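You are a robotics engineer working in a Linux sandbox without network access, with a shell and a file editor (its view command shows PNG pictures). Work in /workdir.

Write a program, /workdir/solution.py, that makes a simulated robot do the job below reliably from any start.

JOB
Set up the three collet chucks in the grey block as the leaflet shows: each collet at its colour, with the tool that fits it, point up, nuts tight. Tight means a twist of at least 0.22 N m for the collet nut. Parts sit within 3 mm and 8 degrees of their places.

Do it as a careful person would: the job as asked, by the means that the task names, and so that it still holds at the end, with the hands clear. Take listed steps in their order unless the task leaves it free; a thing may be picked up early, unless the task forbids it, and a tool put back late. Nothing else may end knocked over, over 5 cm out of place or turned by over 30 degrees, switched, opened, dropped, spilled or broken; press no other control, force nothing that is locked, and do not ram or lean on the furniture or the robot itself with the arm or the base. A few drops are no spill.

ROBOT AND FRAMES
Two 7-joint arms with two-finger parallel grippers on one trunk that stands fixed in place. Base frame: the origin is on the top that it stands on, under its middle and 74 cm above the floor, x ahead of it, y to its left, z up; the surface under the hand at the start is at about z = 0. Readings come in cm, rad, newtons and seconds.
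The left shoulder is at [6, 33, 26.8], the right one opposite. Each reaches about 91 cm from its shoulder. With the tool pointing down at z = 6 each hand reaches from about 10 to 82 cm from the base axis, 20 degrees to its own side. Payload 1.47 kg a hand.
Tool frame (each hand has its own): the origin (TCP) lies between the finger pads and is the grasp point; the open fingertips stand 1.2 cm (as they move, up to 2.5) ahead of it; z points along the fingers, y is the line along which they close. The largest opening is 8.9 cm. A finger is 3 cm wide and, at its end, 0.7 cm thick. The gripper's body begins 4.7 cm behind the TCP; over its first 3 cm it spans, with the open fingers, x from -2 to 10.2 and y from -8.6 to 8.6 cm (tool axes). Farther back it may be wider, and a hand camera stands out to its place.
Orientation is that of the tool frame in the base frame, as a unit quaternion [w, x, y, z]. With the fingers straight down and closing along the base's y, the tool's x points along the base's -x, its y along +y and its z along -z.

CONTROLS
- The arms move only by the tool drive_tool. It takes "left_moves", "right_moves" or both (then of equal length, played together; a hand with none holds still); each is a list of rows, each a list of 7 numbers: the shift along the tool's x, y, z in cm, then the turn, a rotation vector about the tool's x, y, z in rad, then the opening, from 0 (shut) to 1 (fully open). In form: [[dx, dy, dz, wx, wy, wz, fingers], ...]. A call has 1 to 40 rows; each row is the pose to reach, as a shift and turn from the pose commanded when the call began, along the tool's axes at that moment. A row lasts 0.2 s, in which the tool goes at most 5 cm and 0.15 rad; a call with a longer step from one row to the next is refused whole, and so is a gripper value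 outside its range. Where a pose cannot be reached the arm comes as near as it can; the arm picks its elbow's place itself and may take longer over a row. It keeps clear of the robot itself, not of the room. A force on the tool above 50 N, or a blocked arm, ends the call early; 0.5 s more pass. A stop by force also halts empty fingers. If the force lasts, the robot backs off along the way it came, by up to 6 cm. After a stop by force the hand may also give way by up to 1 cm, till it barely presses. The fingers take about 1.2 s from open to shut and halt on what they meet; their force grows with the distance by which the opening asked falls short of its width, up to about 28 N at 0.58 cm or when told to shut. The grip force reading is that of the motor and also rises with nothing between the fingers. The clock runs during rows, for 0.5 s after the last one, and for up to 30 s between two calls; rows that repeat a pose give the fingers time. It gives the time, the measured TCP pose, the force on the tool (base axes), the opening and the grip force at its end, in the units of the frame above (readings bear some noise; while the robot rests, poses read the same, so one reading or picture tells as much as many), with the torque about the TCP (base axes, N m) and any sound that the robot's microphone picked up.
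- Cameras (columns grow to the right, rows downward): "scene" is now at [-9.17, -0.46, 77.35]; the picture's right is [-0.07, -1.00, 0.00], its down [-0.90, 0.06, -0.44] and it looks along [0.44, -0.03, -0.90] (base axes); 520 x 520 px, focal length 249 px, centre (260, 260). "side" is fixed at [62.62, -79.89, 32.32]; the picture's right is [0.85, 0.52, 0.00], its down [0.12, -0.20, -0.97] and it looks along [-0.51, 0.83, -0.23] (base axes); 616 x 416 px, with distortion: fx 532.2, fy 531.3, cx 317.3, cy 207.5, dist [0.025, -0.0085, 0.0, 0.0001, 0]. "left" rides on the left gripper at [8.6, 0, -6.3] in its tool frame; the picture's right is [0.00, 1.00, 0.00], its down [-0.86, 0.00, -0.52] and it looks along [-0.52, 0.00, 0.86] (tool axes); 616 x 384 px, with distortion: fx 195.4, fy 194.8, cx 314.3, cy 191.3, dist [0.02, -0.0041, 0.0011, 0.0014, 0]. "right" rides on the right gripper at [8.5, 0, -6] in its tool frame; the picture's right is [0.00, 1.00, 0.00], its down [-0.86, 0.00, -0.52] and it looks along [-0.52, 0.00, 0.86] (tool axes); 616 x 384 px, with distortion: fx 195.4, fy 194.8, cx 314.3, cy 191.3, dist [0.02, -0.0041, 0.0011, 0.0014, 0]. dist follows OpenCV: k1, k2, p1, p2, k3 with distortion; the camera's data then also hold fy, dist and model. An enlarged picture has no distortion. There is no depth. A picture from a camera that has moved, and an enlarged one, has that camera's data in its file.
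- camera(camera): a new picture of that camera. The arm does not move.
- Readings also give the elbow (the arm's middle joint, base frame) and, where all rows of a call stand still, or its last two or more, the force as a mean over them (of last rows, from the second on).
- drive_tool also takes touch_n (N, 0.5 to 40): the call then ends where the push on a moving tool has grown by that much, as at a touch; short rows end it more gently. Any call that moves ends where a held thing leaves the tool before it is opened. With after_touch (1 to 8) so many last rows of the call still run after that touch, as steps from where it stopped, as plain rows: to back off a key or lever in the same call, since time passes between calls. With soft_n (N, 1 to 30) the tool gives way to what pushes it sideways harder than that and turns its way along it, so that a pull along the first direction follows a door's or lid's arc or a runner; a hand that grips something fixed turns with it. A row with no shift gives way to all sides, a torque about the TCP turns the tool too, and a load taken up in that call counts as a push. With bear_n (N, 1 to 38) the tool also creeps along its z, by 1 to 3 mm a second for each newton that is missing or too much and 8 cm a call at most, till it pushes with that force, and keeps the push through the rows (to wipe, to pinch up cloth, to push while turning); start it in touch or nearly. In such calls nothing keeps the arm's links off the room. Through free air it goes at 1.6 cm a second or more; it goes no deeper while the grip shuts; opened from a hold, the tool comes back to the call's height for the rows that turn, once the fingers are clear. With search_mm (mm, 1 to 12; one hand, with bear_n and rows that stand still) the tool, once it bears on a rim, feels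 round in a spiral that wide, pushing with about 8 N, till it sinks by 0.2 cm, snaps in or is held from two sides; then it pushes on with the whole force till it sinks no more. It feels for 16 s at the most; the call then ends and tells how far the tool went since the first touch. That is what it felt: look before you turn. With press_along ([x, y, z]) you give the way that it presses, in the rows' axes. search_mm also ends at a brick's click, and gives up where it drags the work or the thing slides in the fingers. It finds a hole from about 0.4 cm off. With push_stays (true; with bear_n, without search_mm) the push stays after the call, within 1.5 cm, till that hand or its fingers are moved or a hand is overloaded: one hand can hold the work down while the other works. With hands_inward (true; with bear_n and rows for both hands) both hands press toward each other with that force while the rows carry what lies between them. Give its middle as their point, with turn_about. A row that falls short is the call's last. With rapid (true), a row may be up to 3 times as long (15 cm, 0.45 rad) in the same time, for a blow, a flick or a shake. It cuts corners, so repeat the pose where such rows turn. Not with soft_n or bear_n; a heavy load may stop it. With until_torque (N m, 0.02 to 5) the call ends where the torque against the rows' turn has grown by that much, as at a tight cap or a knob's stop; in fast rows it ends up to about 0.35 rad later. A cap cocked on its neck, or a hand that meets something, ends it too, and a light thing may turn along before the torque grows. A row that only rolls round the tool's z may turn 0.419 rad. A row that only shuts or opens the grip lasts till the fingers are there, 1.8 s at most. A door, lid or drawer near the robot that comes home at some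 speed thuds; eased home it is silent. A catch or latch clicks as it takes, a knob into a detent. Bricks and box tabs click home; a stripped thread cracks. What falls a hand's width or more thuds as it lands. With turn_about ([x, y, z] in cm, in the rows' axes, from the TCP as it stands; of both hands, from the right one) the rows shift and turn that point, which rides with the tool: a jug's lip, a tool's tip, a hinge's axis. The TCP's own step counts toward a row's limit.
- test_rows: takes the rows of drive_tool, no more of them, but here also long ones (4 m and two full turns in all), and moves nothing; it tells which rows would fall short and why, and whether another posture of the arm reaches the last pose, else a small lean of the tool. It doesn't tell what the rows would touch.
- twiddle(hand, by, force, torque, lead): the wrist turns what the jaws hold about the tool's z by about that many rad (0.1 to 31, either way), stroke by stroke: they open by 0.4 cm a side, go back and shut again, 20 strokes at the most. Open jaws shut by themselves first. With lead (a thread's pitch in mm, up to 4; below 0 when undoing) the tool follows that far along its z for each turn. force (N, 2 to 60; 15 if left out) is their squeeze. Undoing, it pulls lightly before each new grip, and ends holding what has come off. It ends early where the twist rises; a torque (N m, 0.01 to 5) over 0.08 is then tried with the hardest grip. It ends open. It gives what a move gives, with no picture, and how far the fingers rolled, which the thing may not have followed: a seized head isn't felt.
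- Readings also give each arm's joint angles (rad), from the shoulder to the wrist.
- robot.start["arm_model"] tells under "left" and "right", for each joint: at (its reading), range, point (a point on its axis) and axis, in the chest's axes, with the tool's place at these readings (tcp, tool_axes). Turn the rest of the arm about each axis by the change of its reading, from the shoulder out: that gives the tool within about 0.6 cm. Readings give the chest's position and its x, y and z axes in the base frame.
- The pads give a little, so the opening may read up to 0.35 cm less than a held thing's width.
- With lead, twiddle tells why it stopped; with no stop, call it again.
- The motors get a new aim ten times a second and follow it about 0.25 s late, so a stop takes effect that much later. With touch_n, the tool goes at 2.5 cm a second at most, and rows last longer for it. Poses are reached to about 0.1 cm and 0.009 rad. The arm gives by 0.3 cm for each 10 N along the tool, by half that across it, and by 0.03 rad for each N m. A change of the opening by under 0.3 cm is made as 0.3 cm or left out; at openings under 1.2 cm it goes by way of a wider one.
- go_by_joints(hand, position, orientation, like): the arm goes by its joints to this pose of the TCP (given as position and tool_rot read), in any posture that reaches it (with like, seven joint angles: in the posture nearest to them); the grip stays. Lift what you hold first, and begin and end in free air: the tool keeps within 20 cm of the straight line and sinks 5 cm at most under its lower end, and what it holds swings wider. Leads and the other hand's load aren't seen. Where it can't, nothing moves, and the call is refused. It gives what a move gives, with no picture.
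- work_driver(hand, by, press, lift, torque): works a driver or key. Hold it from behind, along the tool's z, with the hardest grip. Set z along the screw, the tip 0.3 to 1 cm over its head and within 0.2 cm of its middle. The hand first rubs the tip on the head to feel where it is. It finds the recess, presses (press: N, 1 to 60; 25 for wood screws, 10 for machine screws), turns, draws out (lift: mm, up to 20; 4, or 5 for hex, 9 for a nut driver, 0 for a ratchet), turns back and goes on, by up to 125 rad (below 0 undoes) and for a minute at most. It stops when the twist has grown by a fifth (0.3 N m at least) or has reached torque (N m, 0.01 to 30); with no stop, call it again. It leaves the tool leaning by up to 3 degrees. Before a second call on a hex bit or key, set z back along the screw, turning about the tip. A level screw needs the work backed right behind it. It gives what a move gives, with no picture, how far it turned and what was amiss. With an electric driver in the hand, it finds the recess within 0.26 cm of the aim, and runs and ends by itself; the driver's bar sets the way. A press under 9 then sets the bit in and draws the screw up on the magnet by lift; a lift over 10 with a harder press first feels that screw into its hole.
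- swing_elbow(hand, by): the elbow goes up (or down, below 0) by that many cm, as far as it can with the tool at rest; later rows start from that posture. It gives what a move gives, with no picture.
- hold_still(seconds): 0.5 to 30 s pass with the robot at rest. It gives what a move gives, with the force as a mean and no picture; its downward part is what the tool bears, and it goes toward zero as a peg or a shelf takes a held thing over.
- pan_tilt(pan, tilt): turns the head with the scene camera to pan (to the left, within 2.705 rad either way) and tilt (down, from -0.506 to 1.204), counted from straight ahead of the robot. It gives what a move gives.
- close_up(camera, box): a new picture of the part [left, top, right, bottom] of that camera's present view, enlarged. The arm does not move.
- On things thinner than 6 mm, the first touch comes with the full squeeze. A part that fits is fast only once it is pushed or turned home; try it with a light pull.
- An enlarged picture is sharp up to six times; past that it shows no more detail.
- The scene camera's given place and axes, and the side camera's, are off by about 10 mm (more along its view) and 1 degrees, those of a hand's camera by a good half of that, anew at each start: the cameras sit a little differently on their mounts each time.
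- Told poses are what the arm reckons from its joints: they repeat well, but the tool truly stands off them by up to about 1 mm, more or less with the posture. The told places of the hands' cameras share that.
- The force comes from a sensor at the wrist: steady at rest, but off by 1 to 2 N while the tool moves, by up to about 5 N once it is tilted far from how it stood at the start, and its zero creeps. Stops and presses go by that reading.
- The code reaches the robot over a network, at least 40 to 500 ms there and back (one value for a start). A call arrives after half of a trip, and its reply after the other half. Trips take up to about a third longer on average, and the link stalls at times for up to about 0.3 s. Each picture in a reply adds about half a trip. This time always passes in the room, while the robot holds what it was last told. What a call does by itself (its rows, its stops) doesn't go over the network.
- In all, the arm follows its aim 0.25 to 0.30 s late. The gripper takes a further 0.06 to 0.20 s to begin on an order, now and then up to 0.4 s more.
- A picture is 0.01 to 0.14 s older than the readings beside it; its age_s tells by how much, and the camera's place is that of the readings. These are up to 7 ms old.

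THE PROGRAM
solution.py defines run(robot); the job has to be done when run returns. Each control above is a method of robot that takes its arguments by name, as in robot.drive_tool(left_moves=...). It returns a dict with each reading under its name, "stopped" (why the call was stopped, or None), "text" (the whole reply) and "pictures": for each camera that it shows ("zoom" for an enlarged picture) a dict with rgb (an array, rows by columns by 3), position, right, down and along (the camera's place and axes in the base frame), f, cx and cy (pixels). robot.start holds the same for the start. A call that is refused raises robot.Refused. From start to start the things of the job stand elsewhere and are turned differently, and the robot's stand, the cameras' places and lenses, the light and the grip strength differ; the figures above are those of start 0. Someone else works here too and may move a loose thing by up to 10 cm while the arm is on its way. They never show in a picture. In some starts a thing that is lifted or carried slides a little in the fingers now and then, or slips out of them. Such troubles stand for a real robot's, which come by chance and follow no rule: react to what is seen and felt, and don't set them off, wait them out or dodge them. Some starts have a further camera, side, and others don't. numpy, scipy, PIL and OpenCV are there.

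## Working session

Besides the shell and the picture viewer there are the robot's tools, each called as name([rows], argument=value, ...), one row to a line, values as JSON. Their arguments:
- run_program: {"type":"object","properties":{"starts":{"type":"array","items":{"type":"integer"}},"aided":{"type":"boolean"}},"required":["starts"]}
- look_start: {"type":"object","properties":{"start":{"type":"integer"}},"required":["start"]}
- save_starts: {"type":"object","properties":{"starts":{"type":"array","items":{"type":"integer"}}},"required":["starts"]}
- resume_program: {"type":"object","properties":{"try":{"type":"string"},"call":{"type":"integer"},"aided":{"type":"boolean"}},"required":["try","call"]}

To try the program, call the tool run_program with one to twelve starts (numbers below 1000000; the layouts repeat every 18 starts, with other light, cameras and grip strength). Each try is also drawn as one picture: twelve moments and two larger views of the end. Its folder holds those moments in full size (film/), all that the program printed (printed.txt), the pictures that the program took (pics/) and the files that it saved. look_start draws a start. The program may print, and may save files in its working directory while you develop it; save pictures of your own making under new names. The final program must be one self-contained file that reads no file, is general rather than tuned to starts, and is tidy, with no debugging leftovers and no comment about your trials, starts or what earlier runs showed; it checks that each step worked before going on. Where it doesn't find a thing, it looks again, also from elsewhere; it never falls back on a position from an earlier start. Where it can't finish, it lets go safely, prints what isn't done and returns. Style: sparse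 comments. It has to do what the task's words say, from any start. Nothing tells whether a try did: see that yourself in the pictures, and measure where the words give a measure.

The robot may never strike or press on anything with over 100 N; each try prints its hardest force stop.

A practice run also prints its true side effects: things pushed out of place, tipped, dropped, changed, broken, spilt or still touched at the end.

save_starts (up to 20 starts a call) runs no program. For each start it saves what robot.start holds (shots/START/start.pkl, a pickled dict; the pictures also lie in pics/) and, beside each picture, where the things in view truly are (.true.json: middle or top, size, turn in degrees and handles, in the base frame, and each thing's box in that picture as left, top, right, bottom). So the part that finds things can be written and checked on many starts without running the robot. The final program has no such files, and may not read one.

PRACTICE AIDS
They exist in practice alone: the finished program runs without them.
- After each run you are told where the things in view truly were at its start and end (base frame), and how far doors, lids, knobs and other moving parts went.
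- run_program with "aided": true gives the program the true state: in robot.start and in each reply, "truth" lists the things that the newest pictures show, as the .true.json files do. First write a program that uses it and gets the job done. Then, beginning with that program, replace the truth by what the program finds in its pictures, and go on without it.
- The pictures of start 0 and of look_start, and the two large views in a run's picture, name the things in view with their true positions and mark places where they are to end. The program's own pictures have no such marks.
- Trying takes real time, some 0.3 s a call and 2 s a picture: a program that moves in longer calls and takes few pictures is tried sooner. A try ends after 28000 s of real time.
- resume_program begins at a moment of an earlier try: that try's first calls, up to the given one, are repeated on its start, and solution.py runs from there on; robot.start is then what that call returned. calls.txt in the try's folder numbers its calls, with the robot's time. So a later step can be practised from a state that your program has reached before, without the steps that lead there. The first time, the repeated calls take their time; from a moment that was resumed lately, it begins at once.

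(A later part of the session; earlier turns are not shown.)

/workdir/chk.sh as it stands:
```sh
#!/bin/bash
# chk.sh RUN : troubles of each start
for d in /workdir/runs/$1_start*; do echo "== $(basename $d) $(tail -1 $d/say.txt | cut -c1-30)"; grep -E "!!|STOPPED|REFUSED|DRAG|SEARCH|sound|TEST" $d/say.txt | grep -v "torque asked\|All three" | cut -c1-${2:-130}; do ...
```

run_program(starts=[436,437,438,439,440,441,442,443,444,445,446,453], aided=true)

```text
start 436: the program ran to its end; ended at 1052 s after 304 calls; force stops 0; side effects: none; picture: runs/048_start436/film.png
truly, at the start (base frame, cm): collet chuck middle [47.1, 5.5, 4.8], turned 158.0 degrees; red collet middle [13.0, -49.6, 1.7], turned -122.0 degrees; gold drill middle [44.3, -54.2, 4.9], turned -103.0 degrees; collet chuck middle [28.6, 5.1, 2.2], turned -72.0 degrees; blue collet middle [35.0, -56.4, 1.7], turned 89.0 degrees; silver reamer middle [43.2, -58.9, 4.9], turned -103.0 degrees; collet chuck middle [26.4, -4.9, 2.2], turned 56.0 degrees; yellow collet middle [34.9, -41.6, 1.7], turned 64.0 degrees; black tap middle [45.3, -49.5, 4.9], turned -103.0 degrees; collet nut middle [17.5, -39.9, 1.0], turned -19.0 degrees; collet nut middle [32.0, -50.6, 1.0], turned -83.0 degrees; collet nut middle [40.4, -66.3, 1.0], turned -118.0 degrees; collet chuck leaflet middle [57.6, -23.9, 13.3], turned -92.0 degrees; chuck carrier block middle [17.9, 7.5, 2.7], turned -68.0 degrees; drill block middle [44.3, -54.2, 1.5], turned -103.0 degrees
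truly, at the end (base frame, cm): collet chuck middle [27.0, -32.5, 5.4], turned 88.0 degrees; red collet middle [27.0, -17.5, 9.5], turned -61.0 degrees; gold drill middle [27.0, -17.5, 11.0], turned -34.0 degrees; collet chuck middle [27.0, -25.0, 5.4], turned 88.0 degrees; blue collet middle [27.1, -25.0, 9.5], turned 147.0 degrees; silver reamer middle [27.1, -24.9, 11.0], turned -46.0 degrees; collet chuck middle [27.0, -17.5, 5.4], turned 89.0 degrees; yellow collet middle [27.0, -32.5, 9.5], turned -177.0 degrees; black tap middle [27.0, -32.5, 11.0], turned -82.0 degrees; collet nut middle [27.0, -17.5, 10.6], turned -15.0 degrees; collet nut middle [27.0, -32.5, 10.6], turned -83.0 degrees; collet nut middle [27.0, -25.0, 10.6], turned -89.0 degrees
blue: the nut slipped out of the fingers
All three chucks are set up.

start 437: the program ran to its end; ended at 859 s after 273 calls; force stops 0; side effects: none; picture: runs/048_start437/film.png
truly, at the start (base frame, cm): collet chuck middle [45.9, 39.1, 4.8], turned 90.0 degrees; red collet middle [12.5, -11.8, 1.7], turned 147.0 degrees; gold drill middle [43.5, -8.2, 4.9], turned -67.0 degrees; collet chuck middle [22.4, 28.6, 5.4], turned -119.0 degrees; blue collet middle [5.3, -15.5, 1.7], turned -155.0 degrees; silver reamer middle [45.4, -12.6, 4.9], turned -67.0 degrees; collet chuck middle [45.6, 17.8, 4.8], turned -77.0 degrees; yellow collet middle [27.9, -18.2, 1.7], turned 37.0 degrees; black tap middle [41.6, -3.8, 4.9], turned -67.0 degrees; collet nut middle [33.1, -11.7, 1.0], turned -6.0 degrees; collet nut middle [33.7, -23.4, 1.0], turned -108.0 degrees; collet nut middle [19.2, -30.1, 1.0], turned -32.0 degrees; collet chuck leaflet middle [59.7, 9.9, 13.3], turned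 -90.0 degrees; drill block middle [43.5, -8.2, 1.5], turned -67.0 degrees; chuck carrier block middle [22.4, 28.6, 2.7], turned -119.0 degrees
truly, at the end (base frame, cm): collet chuck middle [27.0, -2.5, 5.4], turned 88.0 degrees; red collet middle [27.1, 12.5, 9.5], turned -149.0 degrees; gold drill middle [27.1, 12.5, 11.0], turned -34.0 degrees; collet chuck middle [27.0, 12.5, 5.4], turned -92.0 degrees; blue collet middle [27.0, 5.0, 9.5], turned -130.0 degrees; silver reamer middle [27.0, 5.0, 11.0], turned -40.0 degrees; collet chuck middle [27.0, 5.0, 5.4], turned -91.0 degrees; yellow collet middle [27.0, -2.5, 9.5], turned 61.0 degrees; black tap middle [27.0, -2.5, 11.0], turned -64.0 degrees; collet nut middle [27.0, 12.5, 10.6], turned 26.0 degrees; collet nut middle [27.0, 5.0, 10.6], turned -71.0 degrees; collet nut middle [27.0, -2.5, 10.6], turned -17.0 degrees
All three chucks are set up.

start 438: the program ran to its end; ended at 892 s after 260 calls; force stops 0; side effects: none; picture: runs/048_start438/film.png
truly, at the start (base frame, cm): collet chuck middle [14.9, 21.7, 2.1], turned -119.0 degrees; red collet middle [17.6, -40.6, 1.7], turned 27.0 degrees; gold drill middle [36.7, -33.1, 4.9], turned -72.0 degrees; collet chuck middle [28.4, 6.3, 4.8], turned 23.0 degrees; blue collet middle [17.5, -50.2, 1.7], turned -7.0 degrees; silver reamer middle [38.2, -37.7, 4.9], turned -72.0 degrees; collet chuck middle [32.0, -7.5, 4.8], turned -98.0 degrees; yellow collet middle [4.2, -19.7, 1.7], turned 110.0 degrees; black tap middle [35.2, -28.5, 4.9], turned -72.0 degrees; collet nut middle [28.0, -32.7, 1.0], turned 98.0 degrees; collet nut middle [22.9, -40.7, 1.0], turned -6.0 degrees; collet nut middle [26.7, -52.7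, 1.0], turned 160.0 degrees; collet chuck leaflet middle [55.5, -12.3, 13.3], turned -97.0 degrees; chuck carrier block middle [15.4, 7.4, 2.7], turned -81.0 degrees
truly, at the end (base frame, cm): collet chuck middle [22.0, -12.5, 5.4], turned -92.0 degrees; red collet middle [21.9, -12.5, 9.5], turned 85.0 degrees; gold drill middle [21.9, -12.5, 11.0], turned -33.0 degrees; collet chuck middle [22.0, -27.5, 5.4], turned 88.0 degrees; blue collet middle [22.0, -20.0, 9.5], turned 64.0 degrees; silver reamer middle [22.0, -20.0, 11.0], turned -49.0 degrees; collet chuck middle [22.0, -20.0, 5.4], turned 88.0 degrees; yellow collet middle [22.0, -27.4, 9.5], turned 59.0 degrees; black tap middle [22.0, -27.4, 11.0], turned -62.0 degrees; collet nut middle [22.0, -12.5, 10.6], turned 126.0 degrees; collet nut middle [22.0, -20.0, 10.6], turned 41.0 degrees; collet nut middle [22.0, -27.5, 10.6], turned 173.0 degrees
All three chucks are set up.

start 439: the program ran to its end; ended at 984 s after 301 calls; force stops 0; side effects: none; picture: runs/048_start439/film.png
truly, at the start (base frame, cm): collet chuck middle [37.6, 27.7, 4.8], turned 177.0 degrees; red collet middle [7.1, -24.9, 1.7], turned -93.0 degrees; gold drill middle [39.5, -39.2, 4.9], turned -101.0 degrees; collet chuck middle [32.1, 6.2, 4.8], turned -87.0 degrees; blue collet middle [18.5, -41.8, 1.7], turned 134.0 degrees; silver reamer middle [38.5, -43.9, 4.9], turned -101.0 degrees; collet chuck middle [18.7, 8.4, 2.2], turned -98.0 degrees; yellow collet middle [18.3, -33.4, 1.7], turned -15.0 degrees; black tap middle [40.4, -34.5, 4.9], turned -101.0 degrees; collet nut middle [33.1, -24.3, 1.0], turned 175.0 degrees; collet nut middle [26.4, -31.6, 1.0], turned 99.0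 degrees; collet nut middle [33.0, -54.7, 1.0], turned 42.0 degrees; chuck carrier block middle [25.5, 19.0, 2.7], turned -90.0 degrees; collet chuck leaflet middle [58.0, -7.7, 13.3], turned -92.0 degrees; drill block middle [39.5, -39.2, 1.5], turned -101.0 degrees
truly, at the end (base frame, cm): collet chuck middle [22.0, -17.5, 5.4], turned -92.0 degrees; red collet middle [22.0, -2.5, 9.5], turned -171.0 degrees; gold drill middle [22.0, -2.5, 11.0], turned -48.0 degrees; collet chuck middle [22.0, -10.0, 5.4], turned -92.0 degrees; blue collet middle [22.1, -9.9, 9.5], turned -152.0 degrees; silver reamer middle [22.1, -9.9, 11.0], turned -48.0 degrees; collet chuck middle [22.0, -2.5, 5.4], turned 88.0 degrees; yellow collet middle [22.0, -17.4, 9.5], turned 11.0 degrees; black tap middle [22.0, -17.4, 11.0], turned -78.0 degrees; collet nut middle [22.0, -2.5, 10.6], turned -138.0 degrees; collet nut middle [22.0, -10.0, 10.6], turned 127.0 degrees; collet nut middle [22.0, -17.4, 10.6], turned 88.0 degrees
red: the chuck stands too high
All three chucks are set up.

start 440: the program ran to its end; ended at 934 s after 294 calls; force stops 0; side effects: none; picture: runs/048_start440/film.png
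truly, at the start (base frame, cm): collet chuck middle [37.3, 25.8, 4.8], turned 168.0 degrees; red collet middle [35.2, -32.2, 1.7], turned -137.0 degrees; gold drill middle [44.5, -28.1, 4.9], turned -102.0 degrees; collet chuck middle [35.4, 17.1, 4.8], turned -130.0 degrees; blue collet middle [18.1, -45.6, 1.7], turned -76.0 degrees; silver reamer middle [43.5, -32.8, 4.9], turned -102.0 degrees; collet chuck middle [24.9, 5.1, 5.4], turned -95.0 degrees; yellow collet middle [17.4, -28.6, 1.7], turned 61.0 degrees; black tap middle [45.5, -23.4, 4.9], turned -102.0 degrees; collet nut middle [34.5, -21.3, 1.0], turned 95.0 degrees; collet nut middle [28.5, -39.0, 1.0], turned 122.0 degrees; collet nut middle [37.5, -53.5, 1.0], turned -64.0 degrees; collet chuck leaflet middle [60.2, -19.0, 13.3], turned -91.0 degrees; drill block middle [44.5, -28.1, 1.5], turned -102.0 degrees; chuck carrier block middle [25.5, 11.9, 2.7], turned -95.0 degrees
truly, at the end (base frame, cm): collet chuck middle [27.0, -22.5, 5.4], turned 88.0 degrees; red collet middle [27.0, -7.4, 9.5], turned -32.0 degrees; gold drill middle [27.0, -7.4, 11.0], turned -47.0 degrees; collet chuck middle [27.0, -15.0, 5.4], turned -92.0 degrees; blue collet middle [27.0, -15.0, 9.5], turned 12.0 degrees; silver reamer middle [27.0, -15.0, 11.0], turned 89.0 degrees; collet chuck middle [27.0, -7.5, 5.4], turned 88.0 degrees; yellow collet middle [27.0, -22.6, 9.5], turned 58.0 degrees; black tap middle [27.0, -22.6, 11.0], turned -106.0 degrees; collet nut middle [27.0, -22.6, 10.6], turned 96.0 degrees; collet nut middle [27.0, -7.5, 10.6], turned 170.0 degrees; collet nut middle [27.0, -15.0, 10.6], turned -31.0 degrees
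red: the nut is not where it was
All three chucks are set up.

start 441: the program ran to its end; ended at 924 s after 300 calls; force stops 0; side effects: none; picture: runs/048_start441/film.png
truly, at the start (base frame, cm): collet chuck middle [13.2, 24.1, 4.8], turned 143.0 degrees; red collet middle [16.9, -23.1, 1.7], turned -3.0 degrees; gold drill middle [48.5, -31.4, 4.9], turned -95.0 degrees; collet chuck middle [47.1, 5.6, 4.8], turned 12.0 degrees; blue collet middle [27.7, -43.0, 1.7], turned -162.0 degrees; silver reamer middle [48.1, -36.2, 4.9], turned -95.0 degrees; collet chuck middle [38.5, 2.5, 4.8], turned 135.0 degrees; yellow collet middle [19.8, -29.1, 1.7], turned 45.0 degrees; black tap middle [48.9, -26.7, 4.9], turned -95.0 degrees; collet nut middle [36.4, -27.0, 1.0], turned 30.0 degrees; collet nut middle [41.6, -39.1, 1.0], turned -99.0 degrees; collet nut middle [23.0, -52.6, 1.0], turned -126.0 degrees; chuck carrier block middle [30.5, 14.0, 2.7], turned -90.0 degrees; collet chuck leaflet middle [64.6, -10.1, 13.3], turned -91.0 degrees; drill block middle [48.5, -31.4, 1.5], turned -95.0 degrees
truly, at the end (base frame, cm): collet chuck middle [27.0, -22.5, 5.4], turned -92.0 degrees; red collet middle [27.0, -7.5, 9.5], turned 10.0 degrees; gold drill middle [27.0, -7.5, 11.0], turned -62.0 degrees; collet chuck middle [27.0, -15.0, 5.4], turned -91.0 degrees; blue collet middle [27.1, -15.0, 9.5], turned -101.0 degrees; silver reamer middle [27.1, -15.0, 11.0], turned -75.0 degrees; collet chuck middle [27.0, -7.5, 5.4], turned -92.0 degrees; yellow collet middle [27.0, -22.5, 9.5], turned 43.0 degrees; black tap middle [27.0, -22.4, 11.0], turned -108.0 degrees; collet nut middle [27.0, -7.5, 10.6], turned 90.0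 degrees; collet nut middle [27.0, -15.0, 10.6], turned -81.0 degrees; collet nut middle [27.0, -22.5, 10.6], turned -85.0 degrees
red: the fingers did not close on the red collet
All three chucks are set up.

start 442: the program ran to its end; ended at 1050 s after 327 calls; force stops 0; side effects: none; picture: runs/048_start442/film.png
truly, at the start (base frame, cm): collet chuck middle [23.5, 40.6, 5.4], turned -82.0 degrees; red collet middle [4.9, -12.2, 1.7], turned -134.0 degrees; gold drill middle [44.2, -21.3, 4.9], turned -74.0 degrees; collet chuck middle [39.7, 25.1, 4.8], turned -105.0 degrees; blue collet middle [7.8, -20.1, 1.7], turned -74.0 degrees; silver reamer middle [45.6, -25.9, 4.9], turned -74.0 degrees; collet chuck middle [22.7, 18.6, 2.3], turned 93.0 degrees; yellow collet middle [14.3, -5.6, 1.7], turned -118.0 degrees; black tap middle [42.9, -16.7, 4.9], turned -74.0 degrees; collet nut middle [40.3, -6.8, 1.0], turned 97.0 degrees; collet nut middle [27.9, -23.3, 1.0], turned -139.0 degrees; collet nut middle [35.6, -37.1, 1.0], turned -161.0 degrees; collet chuck leaflet middle [55.7, 12.8, 13.3], turned -93.0 degrees; chuck carrier block middle [24.4, 33.9, 2.7], turned -82.0 degrees; drill block middle [44.2, -21.3, 1.5], turned -74.0 degrees
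truly, at the end (base frame, cm): collet chuck middle [27.0, -2.5, 5.4], turned -92.0 degrees; red collet middle [27.0, 12.4, 9.5], turned -62.0 degrees; gold drill middle [27.0, 12.4, 11.0], turned -8.0 degrees; collet chuck middle [27.0, 12.5, 5.4], turned -92.0 degrees; blue collet middle [26.9, 5.0, 9.5], turned -63.0 degrees; silver reamer middle [26.9, 5.0, 11.0], turned -23.0 degrees; collet chuck middle [27.0, 5.0, 5.4], turned 88.0 degrees; yellow collet middle [27.0, -2.5, 9.5], turned -107.0 degrees; black tap middle [27.0, -2.5, 11.0], turned -46.0 degrees; collet nut middle [27.0, 12.5, 10.6], turned 116.0 degrees; collet nut middle [27.0, 5.0, 10.6], turned -87.0 degrees; collet nut middle [27.0, -2.5, 10.6], turned -72.0 degrees
red: the red collet slipped out of the fingers
red: a part has been moved
red: the red collet has to be taken anew for the red place
All three chucks are set up.

start 443: the program ran to its end; ended at 1077 s after 374 calls; force stops 0; side effects: none; picture: runs/048_start443/film.png
truly, at the start (base frame, cm): collet chuck middle [18.0, 24.3, 2.2], turned -102.0 degrees; red collet middle [21.4, -41.3, 1.7], turned -81.0 degrees; gold drill middle [38.4, -29.8, 4.9], turned -97.0 degrees; collet chuck middle [36.0, 14.2, 4.8], turned 6.0 degrees; blue collet middle [26.7, -47.4, 1.7], turned 83.0 degrees; silver reamer middle [37.8, -34.5, 4.9], turned -97.0 degrees; collet chuck middle [37.4, 0.7, 2.2], turned -46.0 degrees; yellow collet middle [15.3, -22.8, 1.7], turned 50.0 degrees; black tap middle [38.9, -25.0, 4.9], turned -97.0 degrees; collet nut middle [19.4, -29.0, 1.0], turned -63.0 degrees; collet nut middle [31.4, -46.1, 1.0], turned -177.0 degrees; collet nut middle [32.6, -52.6, 1.0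], turned -142.0 degrees; chuck carrier block middle [27.9, 15.4, 2.7], turned -85.0 degrees; collet chuck leaflet middle [56.0, -21.3, 13.3], turned -83.0 degrees; drill block middle [38.4, -29.8, 1.5], turned -97.0 degrees
truly, at the end (base frame, cm): collet chuck middle [27.0, -15.0, 5.4], turned 88.0 degrees; red collet middle [27.1, -7.5, 9.5], turned 3.0 degrees; gold drill middle [27.1, -7.5, 11.0], turned -62.0 degrees; collet chuck middle [27.0, -22.5, 5.4], turned -92.0 degrees; blue collet middle [27.1, -15.0, 9.5], turned 28.0 degrees; silver reamer middle [27.1, -15.0, 11.0], turned -63.0 degrees; collet chuck middle [27.0, -7.5, 5.4], turned -91.0 degrees; yellow collet middle [27.0, -22.5, 9.5], turned 51.0 degrees; black tap middle [27.0, -22.5, 11.0], turned -106.0 degrees; collet nut middle [27.0, -7.5, 10.6], turned -26.0 degrees; collet nut middle [27.0, -15.1, 10.6], turned -135.0 degrees; collet nut middle [27.0, -22.5, 10.6], turned -98.0 degrees
red: the chuck stands too high
blue: the chuck stands too high
blue: the blue collet slipped out of the fingers
blue: the blue collet has to be taken anew for the blue place
All three chucks are set up.

start 444: the program ran to its end; ended at 924 s after 288 calls; force stops 0; side effects: none; picture: runs/048_start444/film.png
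truly, at the start (base frame, cm): collet chuck middle [41.9, 26.2, 4.8], turned 27.0 degrees; red collet middle [26.8, -34.5, 1.7], turned -102.0 degrees; gold drill middle [47.1, -30.6, 4.9], turned -79.0 degrees; collet chuck middle [39.6, 14.6, 4.8], turned 26.0 degrees; blue collet middle [15.4, -40.7, 1.7], turned 96.0 degrees; silver reamer middle [48.0, -35.3, 4.9], turned -79.0 degrees; collet chuck middle [20.2, 2.9, 5.4], turned -113.0 degrees; yellow collet middle [13.5, -24.5, 1.7], turned -63.0 degrees; black tap middle [46.2, -25.8, 4.9], turned -79.0 degrees; collet nut middle [38.6, -18.1, 1.0], turned 132.0 degrees; collet nut middle [38.3, -33.8, 1.0], turned -164.0 degrees; collet nut middle [43.4, -48.5, 1.0], turned -2.0 degrees; collet chuck leaflet middle [63.8, -17.8, 13.3], turned -93.0 degrees; chuck carrier block middle [22.9, 9.1, 2.7], turned -113.0 degrees; drill block middle [47.1, -30.6, 1.5], turned -79.0 degrees
truly, at the end (base frame, cm): collet chuck middle [27.0, -22.5, 5.4], turned 88.0 degrees; red collet middle [27.0, -7.4, 9.5], turned -61.0 degrees; gold drill middle [27.0, -7.4, 11.0], turned -47.0 degrees; collet chuck middle [27.0, -15.0, 5.4], turned 88.0 degrees; blue collet middle [27.0, -15.0, 9.5], turned 148.0 degrees; silver reamer middle [27.0, -15.1, 11.0], turned -62.0 degrees; collet chuck middle [27.0, -7.5, 5.4], turned -92.0 degrees; yellow collet middle [27.0, -22.5, 9.5], turned -62.0 degrees; black tap middle [27.0, -22.5, 11.0], turned -89.0 degrees; collet nut middle [27.0, -7.4, 10.6], turned 132.0 degrees; collet nut middle [27.0, -15.0, 10.6], turned -150.0 degrees; collet nut middle [27.0, -22.5, 10.6], turned 12.0 degrees
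All three chucks are set up.

start 445: the program ran to its end; ended at 829 s after 272 calls; force stops 0; side effects: none; picture: runs/048_start445/film.png
truly, at the start (base frame, cm): collet chuck middle [43.1, 21.8, 4.8], turned -163.0 degrees; red collet middle [16.6, -25.7, 1.7], turned -105.0 degrees; gold drill middle [42.1, -28.1, 4.9], turned -100.0 degrees; collet chuck middle [35.8, 22.7, 4.8], turned 84.0 degrees; blue collet middle [31.9, -26.1, 1.7], turned -31.0 degrees; silver reamer middle [41.3, -32.8, 4.9], turned -100.0 degrees; collet chuck middle [41.0, 4.5, 4.8], turned -133.0 degrees; yellow collet middle [16.8, -12.7, 1.7], turned 119.0 degrees; black tap middle [42.9, -23.4, 4.9], turned -100.0 degrees; collet nut middle [37.3, -15.4, 1.0], turned 122.0 degrees; collet nut middle [26.2, -30.3, 1.0], turned -60.0 degrees; collet nut middle [19.5, -46.6, 1.0], turned -19.0 degrees; collet chuck leaflet middle [62.9, -15.2, 13.3], turned -93.0 degrees; chuck carrier block middle [30.5, 24.0, 2.7], turned -90.0 degrees; drill block middle [42.1, -28.1, 1.5], turned -100.0 degrees
truly, at the end (base frame, cm): collet chuck middle [27.0, -12.5, 5.4], turned -92.0 degrees; red collet middle [27.0, 2.5, 9.5], turned -91.0 degrees; gold drill middle [27.0, 2.5, 11.0], turned -46.0 degrees; collet chuck middle [27.0, -5.0, 5.4], turned 88.0 degrees; blue collet middle [27.0, -4.9, 9.5], turned -2.0 degrees; silver reamer middle [27.0, -4.9, 11.0], turned -57.0 degrees; collet chuck middle [27.0, 2.5, 5.4], turned 88.0 degrees; yellow collet middle [27.0, -12.5, 9.5], turned 134.0 degrees; black tap middle [27.0, -12.6, 11.0], turned -91.0 degrees; collet nut middle [27.0, 2.5, 10.6], turned 139.0 degrees; collet nut middle [27.0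, -5.0, 10.6], turned -29.0 degrees; collet nut middle [27.0, -12.5, 10.6], turned 29.0 degrees
blue: the blue collet is not where it was
All three chucks are set up.

start 446: the program ran to its end; ended at 886 s after 295 calls; force stops 0; side effects: none; picture: runs/048_start446/film.png
truly, at the start (base frame, cm): collet chuck middle [29.6, 32.9, 4.8], turned -85.0 degrees; red collet middle [8.2, -18.8, 1.7], turned -177.0 degrees; gold drill middle [39.0, -29.8, 4.9], turned -74.0 degrees; collet chuck middle [25.2, 23.4, 4.8], turned 27.0 degrees; blue collet middle [21.7, -36.0, 1.7], turned 90.0 degrees; silver reamer middle [40.4, -34.4, 4.9], turned -74.0 degrees; collet chuck middle [49.7, 5.5, 2.3], turned -59.0 degrees; yellow collet middle [18.9, -23.2, 1.7], turned -117.0 degrees; black tap middle [37.7, -25.1, 4.9], turned -74.0 degrees; collet nut middle [29.0, -29.0, 1.0], turned -134.0 degrees; collet nut middle [28.5, -41.3, 1.0], turned 25.0 degrees; collet nut middle [19.9, -45.2, 1.0], turned 112.0 degrees; chuck carrier block middle [42.0, 8.1, 2.7], turned -88.0 degrees; collet chuck leaflet middle [65.6, -12.7, 13.3], turned -90.0 degrees; drill block middle [39.0, -29.8, 1.5], turned -74.0 degrees
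truly, at the end (base frame, cm): collet chuck middle [27.0, -17.5, 5.4], turned -92.0 degrees; gold drill middle [27.0, -2.6, 11.0], turned -32.0 degrees; collet chuck middle [27.0, -10.0, 5.4], turned 88.0 degrees; blue collet middle [27.0, -10.0, 9.5], turned 131.0 degrees; silver reamer middle [27.1, -9.9, 11.0], turned -32.0 degrees; collet chuck middle [27.0, -2.5, 5.4], turned 88.0 degrees; yellow collet middle [27.0, -17.5, 9.5], turned -103.0 degrees; black tap middle [27.0, -17.5, 11.0], turned -62.0 degrees; collet nut middle [27.0, -9.9, 10.6], turned -141.0 degrees; collet nut middle [27.0, -2.5, 10.6], turned 101.0 degrees; collet nut middle [27.0, -17.5, 10.6], turned 154.0 degrees
red: the nut is not where it was
All three chucks are set up.

start 453: the program ran to its end; ended at 888 s after 277 calls; force stops 0; side effects: none; picture: runs/048_start453/film.png
truly, at the start (base frame, cm): collet chuck middle [13.0, -1.0, 4.8], turned -78.0 degrees; red collet middle [10.4, -43.0, 1.7], turned -157.0 degrees; gold drill middle [41.1, -53.5, 4.9], turned -84.0 degrees; collet chuck middle [43.3, -5.3, 4.8], turned 174.0 degrees; blue collet middle [2.4, -60.3, 1.7], turned 170.0 degrees; silver reamer middle [41.6, -58.3, 4.9], turned -84.0 degrees; collet chuck middle [39.1, -22.6, 4.8], turned 92.0 degrees; yellow collet middle [17.1, -41.1, 1.7], turned -111.0 degrees; black tap middle [40.6, -48.7, 4.9], turned -84.0 degrees; collet nut middle [29.7, -37.3, 1.0], turned -92.0 degrees; collet nut middle [33.3, -57.9, 1.0], turned 2.0 degrees; collet nut middle [38.7, -66.2, 1.0], turned -124.0 degrees; chuck carrier block middle [25.5, -1.0, 2.7], turned -90.0 degrees; collet chuck leaflet middle [57.4, -37.8, 13.3], turned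 -86.0 degrees
truly, at the end (base frame, cm): collet chuck middle [22.0, -30.0, 5.4], turned -91.0 degrees; red collet middle [22.0, -22.4, 9.5], turned -91.0 degrees; gold drill middle [22.0, -22.4, 11.0], turned -31.0 degrees; collet chuck middle [22.0, -37.5, 5.4], turned -92.0 degrees; blue collet middle [22.0, -30.0, 9.5], turned 50.0 degrees; silver reamer middle [22.1, -30.0, 11.0], turned -35.0 degrees; collet chuck middle [22.0, -22.5, 5.4], turned 88.0 degrees; yellow collet middle [22.0, -37.5, 9.5], turned -44.0 degrees; black tap middle [22.1, -37.5, 11.0], turned -63.0 degrees; collet nut middle [22.0, -22.4, 10.6], turned -60.0 degrees; collet nut middle [22.0, -30.0, 10.6], turned -148.0 degrees; collet nut middle [22.0, -37.5, 10.6], turned 41.0 degrees
All three chucks are set up.
```

```bash
cd /workdir; ls; cat build.sh; wc -l src/*.py; ./chk.sh 048 2>&1 | tail -40
```

```text
__pycache__
build.sh
cal.pkl
cb.pkl
cb.py
chk.sh
col.pkl
d1.py
d2.py
dbg.py
dev.py
dev_old.py
ed.py
fake.py
fing.pkl
fp.py
g1.py
g10.py
g11.py
g12.py
g13.py
g14.py
g15.py
g16.py
g2.py
g3.py
g4.py
g5.py
g6.py
g7.py
g8.py
g9.py
held.py
lg.py
lie.py
logmont.py
lst.py
m0.py
m1.py
m1b.py
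m2.py
m3.py
mg.py
mg2.py
mg3.py
mgs.sh
mont.py
mounts.pkl
mr.py
nb.py
nb2.py
nb3.py
nb4.py
nb5.py
off.py
old
only_survey.py
pics
q.py
res.sh
rk.py
ro.py
rp.py
runs
s1.py
s2.py
s3.py
sab.py
sb.py
sh.py
shots
solution.py
src
start0
t1.py
t2.py
t3.py
t4.py
t5.py
t6.py
t7.py
t8.py
t9.py
tb.py
v
x_base.py
x_drag.py
x_probe.py
#!/bin/bash
# build.sh [extra files...] -> solution.py
cd /workdir; cat src/*.py "$@" > solution.py; python3 -m py_compile solution.py && wc -l solution.py
   137 src/a_geom.py
    98 src/b_kin.py
   388 src/c_hand.py
   163 src/d_see.py
   146 src/e_shapes.py
   271 src/f_fit.py
   265 src/g_world.py
   706 src/h_job.py
  2174 total
== 048_start436 [304 p72 1389s] end
[140 p35 489s] SEARCH [7.94, 67.78, 32.11] [27.11, -25.07, 12.81] ['the right tool went since the first touch: [0.03, -0.13, 0.0]'
[175 p43 659s] SEARCH [7.94, 67.78, 32.11] [26.88, -17.24, 14.59] ['the right tool went since the first touch: [-0.23, 0.15, -0.11
[246 p60 993s] STOPPED drive_tool stopped in row 6 (right hand): the held thing left the tool; the commanded pose is now the measu
[247 p60 994s] !! blue: the nut slipped out of the fingers
== 048_start437 [273 p65 1183s] end
== 048_start438 [260 p62 1203s] end
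== 048_start439 [301 p69 1303s] end
[46 p12 166s] !! red: the chuck stands too high
[119 p27 380s] TEST (row 1: the arm would meet the robot's body; short by 67.6 cm and 0.506 rad; another posture of the arm reache
== 048_start440 [294 p70 1246s] end
[206 p51 634s] !! red: the nut is not where it was
== 048_start441 [300 p71 1206s] end
[113 p28 329s] !! red: the fingers did not close on the red collet
== 048_start442 [327 p74 1382s] end
[100 p26 325s] STOPPED drive_tool stopped in row 9 (left hand): the held thing left the tool; the commanded pose is now the measur
[101 p26 326s] !! red: the red collet slipped out of the fingers
[116 p28 374s] !! red: a part has been moved
[134 p30 442s] !! red: the red collet has to be taken anew for the red place
[154 p34 553s] SEARCH [27.95, 14.7, 12.65] [7.92, -68.08, 31.97] ['the left tool went since the first touch: [0.05, 0.49, -0.18]']
[226 p51 771s] SEARCH [7.8, 67.92, 31.94] [27.15, 4.62, 14.69] ['the right tool went since the first touch: [0.01, -0.34, 0.01]'] 
== 048_start443 [374 p83 1326s] end
[84 p22 232s] !! red: the chuck stands too high
[123 p29 343s] !! blue: the chuck stands too high
[185 p41 562s] STOPPED drive_tool stopped in row 11 (right hand): the held thing left the tool; the commanded pose is now the meas
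[186 p41 563s] !! blue: the blue collet slipped out of the fingers
[206 p44 611s] !! blue: the blue collet has to be taken anew for the blue place
== 048_start444 [288 p68 1331s] end
[183 p45 592s] SEARCH [8.05, 67.96, 32.02] [27.0, -23.0, 19.22] ['the right tool went since the first touch: [0.0, -0.01, 0.01]'] 
[189 p46 643s] SEARCH [8.05, 67.96, 32.02] [26.99, -23.0, 19.19] ['the right tool went since the first touch: [-0.01, 0.0, -0.05]'
[195 p47 690s] SEARCH [8.05, 67.96, 32.02] [27.03, -23.26, 19.16] ['the right tool went since the first touch: [0.01, -0.11, -0.01
[201 p48 729s] STOPPED drive_tool stopped in row 3 (right hand): it sank and bears again, or is held from two sides; the commanded
[201 p48 729s] SEARCH [8.05, 67.96, 32.02] [26.92, -22.72, 14.55] ['the right tool went since the first touch: [-0.07, 0.43, -4.6]
== 048_start445 [272 p67 1136s] end
[106 p28 314s] !! blue: the blue collet is not where it was
== 048_start446 [295 p69 1182s] end
[206 p51 619s] !! red: the nut is not where it was
== 048_start453 [277 p65 1252s] end
```

```bash
cd /workdir; mkdir -p old/src_ctx12a; cp src/*.py old/src_ctx12a/; ./build.sh; awk 'length>120' solution.py | wc -l; cat src/a_geom.py src/b_kin.py
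```

```text
2174 solution.py
0
"""Sets up the three collet chucks in the grey block: chucks, collets, tools, nuts (cm, rad, N)."""
import itertools
from collections import deque, namedtuple

import cv2
import numpy as np
from scipy.ndimage import gaussian_filter1d
from scipy.spatial.transform import Rotation


class Trouble(Exception):
    """A step did not work out."""


# ---------------------------------------------------------------- poses and solids

X, Y, Z = np.eye(3)
rad = np.radians
norm = np.linalg.norm


def unit(v):
    return v / np.maximum(norm(v, axis=-1, keepdims=True), 1e-9)


def wrap(angle, period=2 * np.pi):
    return (angle + period / 2) % period - period / 2


def rot(vector):
    return Rotation.from_rotvec(vector).as_matrix()


def rotvec(matrix):
    return Rotation.from_matrix(matrix).as_rotvec()


def pose(at=(0, 0, 0), turn=np.eye(3)):
    T = np.eye(4)
    T[:3, :3], T[:3, 3] = turn, at
    return T


def inverse(T):
    return pose(-T[:3, 3] @ T[:3, :3], T[:3, :3].T)


def apply(T, points):
    return np.asarray(points, float) @ T[:3, :3].T + T[:3, 3]


def shifted(T, by):
    return pose(T[:3, 3] + by, T[:3, :3])


def turned(T, vector, about):
    R = rot(vector)
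    return pose(about + R @ (T[:3, 3] - about), R @ T[:3, :3])


def swing(a, b):
    """The shortest rotation vector that takes direction a to direction b."""
    normal = np.cross(a, b)
    return (unit(normal) if norm(normal) > 1e-6 else unit(np.cross(a, X + 2 * Y))) * np.arctan2(norm(normal), a @ b)


def angle_between(a, b):
    return np.arccos(np.clip(unit(a) @ unit(b), -1, 1))


def bearing(v):
    return np.arctan2(v[1], v[0])


def heading(angle):
    return np.array([np.cos(angle), np.sin(angle), 0])


def facing(yaw, pitch=0):
    """Fingers down, the camera looking towards yaw; a positive pitch raises the camera's side."""
    return rot(Z * yaw) @ np.diag([-1.0, 1, -1]) @ rot(Y * pitch)


def between(A, B, step, turn):
    """Poses along the straight way from A (left out) to B."""
    shift, spin = B[:3, 3] - A[:3, 3], rotvec(A[:3, :3].T @ B[:3, :3])
    n = max(1, int(np.ceil(max(norm(shift) / step, norm(spin) / turn))))
    return [pose(A[:3, 3] + shift * k / n, A[:3, :3] @ rot(spin * k / n)) for k in range(1, n + 1)]


SPHERE = np.array([np.sqrt(1 - z * z) * heading(2.4 * k) + z * Z for k, z in enumerate(np.linspace(-0.99, 0.99, 80))])


def around(point, radius):
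    return point + radius * SPHERE


class Solid:
    """A box (three half sizes) or a cylinder (radius, half length) to keep clear of."""

    def __init__(self, T, half, slack=0.0):
        self.T, self.back, self.half, self.slack = T, inverse(T), np.array(half, float), slack

    @classmethod
    def rod(cls, a, b, radius, slack=0.0):
        a, b = np.array(a, float), np.array(b, float)
        return cls(pose((a + b) / 2, rot(swing(Z, unit(b - a)))), (radius, norm(b - a) / 2), slack)

    @classmethod
    def ball(cls, centre, radius):
        return cls(pose(centre), (0, 0, 0), radius)

    def corners(self):
        core = np.sign(SPHERE) * self.half if len(self.half) == 3 else np.column_stack(
            [unit(SPHERE[:, :2]) * self.half[0], np.clip(1.6 * SPHERE[:, 2], -1, 1) * self.half[1]])
        return apply(self.T, core + self.slack * SPHERE)

    def distance(self, points):
        p = np.abs(apply(self.back, points))
        if len(self.half) == 2:
            p = np.stack([np.hypot(p[..., 0], p[..., 1]), p[..., 2]], -1)
        p -= self.half
        return norm(np.maximum(p, 0), axis=-1) + np.minimum(p.max(-1), 0) - self.slack


def clearance(centres, radii, solids, sight=5):
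    """The smallest gap between balls (..., n, 3) and the solids, for each leading index; exact up to sight."""
    gap = np.full(centres.shape[:-2], 20.0)
    flat = centres.reshape(-1, 3)
    sizes = np.broadcast_to(radii, centres.shape[:-1]).ravel()
    for solid in solids:
        near = np.flatnonzero(norm(flat - solid.T[:3, 3], axis=1) - sizes < norm(solid.half) + solid.slack + sight)
        if len(near):
            gaps = np.full(len(flat), 20.0)
            gaps[near] = solid.distance(flat[near]) - sizes[near]
            gap = np.minimum(gap, gaps.reshape(centres.shape[:-1]).min(-1))
    return gap


# ---------------------------------------------------------------- the robot's shape

OPENING = 8.88
POLE = [Solid.rod((0, 0, 0), (0, 0, 8), 5.2), Solid(pose((-1.6, 0, 9.3)), (9.7, 2.9, 1.8)),
        Solid.rod((0.2, 0, 10), (-19.5, 0, 75), 2.0), Solid.ball((-14, 0, 78), 9)]


def tip_reach(width):
    """How far the fingertips stand ahead of the TCP at this opening."""
    return np.sqrt(5.5 ** 2 - (width / 2 - 0.9) ** 2) - 2.99


def gripper_balls(width):
    """Rows of x, y, z, radius in the tool frame that fill the fingers, the body and the camera."""
    tip, pad = tip_reach(width), width / 2
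    lever = np.arccos((pad - 0.9) / 5.5) - 0.55
    knuckle = np.array([3.5 + 4.4 * np.cos(lever), -9.1 + 4.4 * np.sin(lever)])
    hinge = np.array([pad + 2.6, tip - 6.1])
    side = [(x, pad + 0.35, tip - z, 0.35) for x in (-1.15, -0.4, 0.4, 1.15) for z in (0.35, 1.0)]
    side += [(x, pad + 0.55, tip - z, 0.55) for x in (-0.95, 0, 0.95) for z in (1.9, 2.8, 3.6)]
    side += [(0, pad + 1.2, tip - 4.6, 1.1), (0, *hinge, 1.2), (0, *knuckle, 1.1), (0, *(knuckle + hinge) / 2, 1.1),
             (0, *(knuckle + (3.5, -9.1)) / 2, 1.2), (0, 3, -6.7, 2.1), (0, 2.2, -9.5, 3.0), (0, 0.8, -13, 4.0)]
    middle = [(0, 0, -6.7, 2.1), (-3.8, 0, -10.5, 1.8), (9.0, 0, -7.0, 2.3), (6.3, 0, -9.5, 1.4), (0, 0, -17, 4.4)]
    return np.array(side + [(x, -y, z, r) for x, y, z, r in side] + middle)


class Chain:
    """Kinematics of one arm; every method takes many postures (rows of joint angles) at once."""

    def __init__(self, model, chest):
        self.zero = np.array(model["at"])
        self.low, self.high = np.array(model["range"]).T
        self.points, self.axes = apply(chest, model["point"]), np.array(model["axis"]) @ chest[:3, :3].T
        self.axes = unit(self.axes)
        self.tool = chest @ pose(model["tcp"], Rotation.from_matrix(np.transpose(model["tool_axes"])).as_matrix())
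        self.cross = np.array([np.cross(np.eye(3), a) for a in self.axes])
        shoulder, upper, elbow, wrist = self.points[[1, 2, 3, 5]]
        bend = wrist + self.axes[4] * ((elbow - wrist) @ self.axes[4])
        neck = self.tool[:3, 3] - 24.7 * self.tool[:3, 2]
        balls = [(1, shoulder, 10.0), (2, upper, 6.0), (2, (shoulder + upper) / 2, 5.5), (3, elbow, 7.0)]
        balls += [(4, bend + (wrist - bend) * k, 5.0) for k in (0.15, 0.35, 0.55, 0.75)]
        balls += [(4, wrist, 5.5), (5, neck, 5.5), (5, (neck + wrist) / 2, 5.5), (5, neck + 4 * self.tool[:3, 2], 4.8)]
        self.link, self.centres, self.radii = (np.array(c) for c in zip(*balls))
        self.base = shoulder * (1, 1, 0)
        self.column = [Solid.rod(self.base, self.base + top * Z, radius)
                       for top, radius in ((1, 6.35), (4, 5.9), (9, 5.3), (31, 4.7))]
        self.column.append(Solid(pose(self.base + (-7.5, 0, 3)), (3.5, 2.5, 3)))

    def links(self, q):
        R, t = np.broadcast_to(np.eye(3), (len(q), 3, 3)), np.zeros((len(q), 3))
        sin, cos = np.sin(q - self.zero)[..., None, None], np.cos(q - self.zero)[..., None, None]
        turns, shifts = [], []
        for j, (K, point) in enumerate(zip(self.cross, self.points)):
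            joint = np.eye(3) + sin[:, j] * K + (1 - cos[:, j]) * (K @ K)
            t = t + R @ point
            R = R @ joint
            t = t - R @ point
            turns.append(R)
            shifts.append(t)
        return np.stack(turns, 1), np.stack(shifts, 1)

    def tools(self, q, links=None):
        R, t = links or self.links(q)
        T = np.tile(np.eye(4), (len(q), 1, 1))
        T[:, :3, :3], T[:, :3, 3] = R[:, 6] @ self.tool[:3, :3], R[:, 6] @ self.tool[:3, 3] + t[:, 6]
        return T

    def balls(self, q):
        R, t = self.links(q)
        return np.einsum("bkij,kj->bki", R[:, self.link], self.centres) + t[:, self.link]

    def solve(self, q, goals, rounds):
        """Least-motion inverse kinematics. Gives the postures and what they miss the goals by."""
        for k in range(rounds + 1):
            R, t = self.links(q)
            T = self.tools(q, (R, t))
            miss = np.hstack([(goals[..., :3, 3] - T[:, :3, 3]) / 20,
                              rotvec(goals[..., :3, :3] @ T[:, :3, :3].transpose(0, 2, 1))])
            if k == rounds:
                return q, 20 * norm(miss, axis=1)
            axes = np.einsum("bkij,kj->bki", R, self.axes)
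            levers = T[:, None, :3, 3] - np.einsum("bkij,kj->bki", R, self.points) - t
            J = np.concatenate([np.cross(axes, levers) / 20, axes], 2)
            step = (J @ np.linalg.solve(J.transpose(0, 2, 1) @ J + 0.002 * np.eye(6), miss[..., None]))[..., 0]
            q = np.clip(q + step / np.maximum(1, np.abs(step).max(1, keepdims=True) / 0.5), self.low, self.high)

    def margin(self, q):
        return np.minimum(q - self.low, self.high - q).min(-1)

    def seeds(self, goal):
        """Starting postures: elbow up and swung to either side, wrist both ways."""
        azimuth = bearing(goal[:3, 3] - 20 * goal[:3, 2] - self.base) * np.sign(self.axes[0, 2])
        same_way = np.sign(self.axes[0, 2] * self.axes[2, 2])
        return np.clip([(azimuth + elbow, -0.2, -elbow * same_way, 2.2, flip, bend, spin)
                        for elbow in (0, -0.8, 0.8) for flip, bend in ((0, 1.2), (2.2, -0.8), (-2.2, -0.8))
                        for spin in (-2, 0, 2)], self.low, self.high)
```

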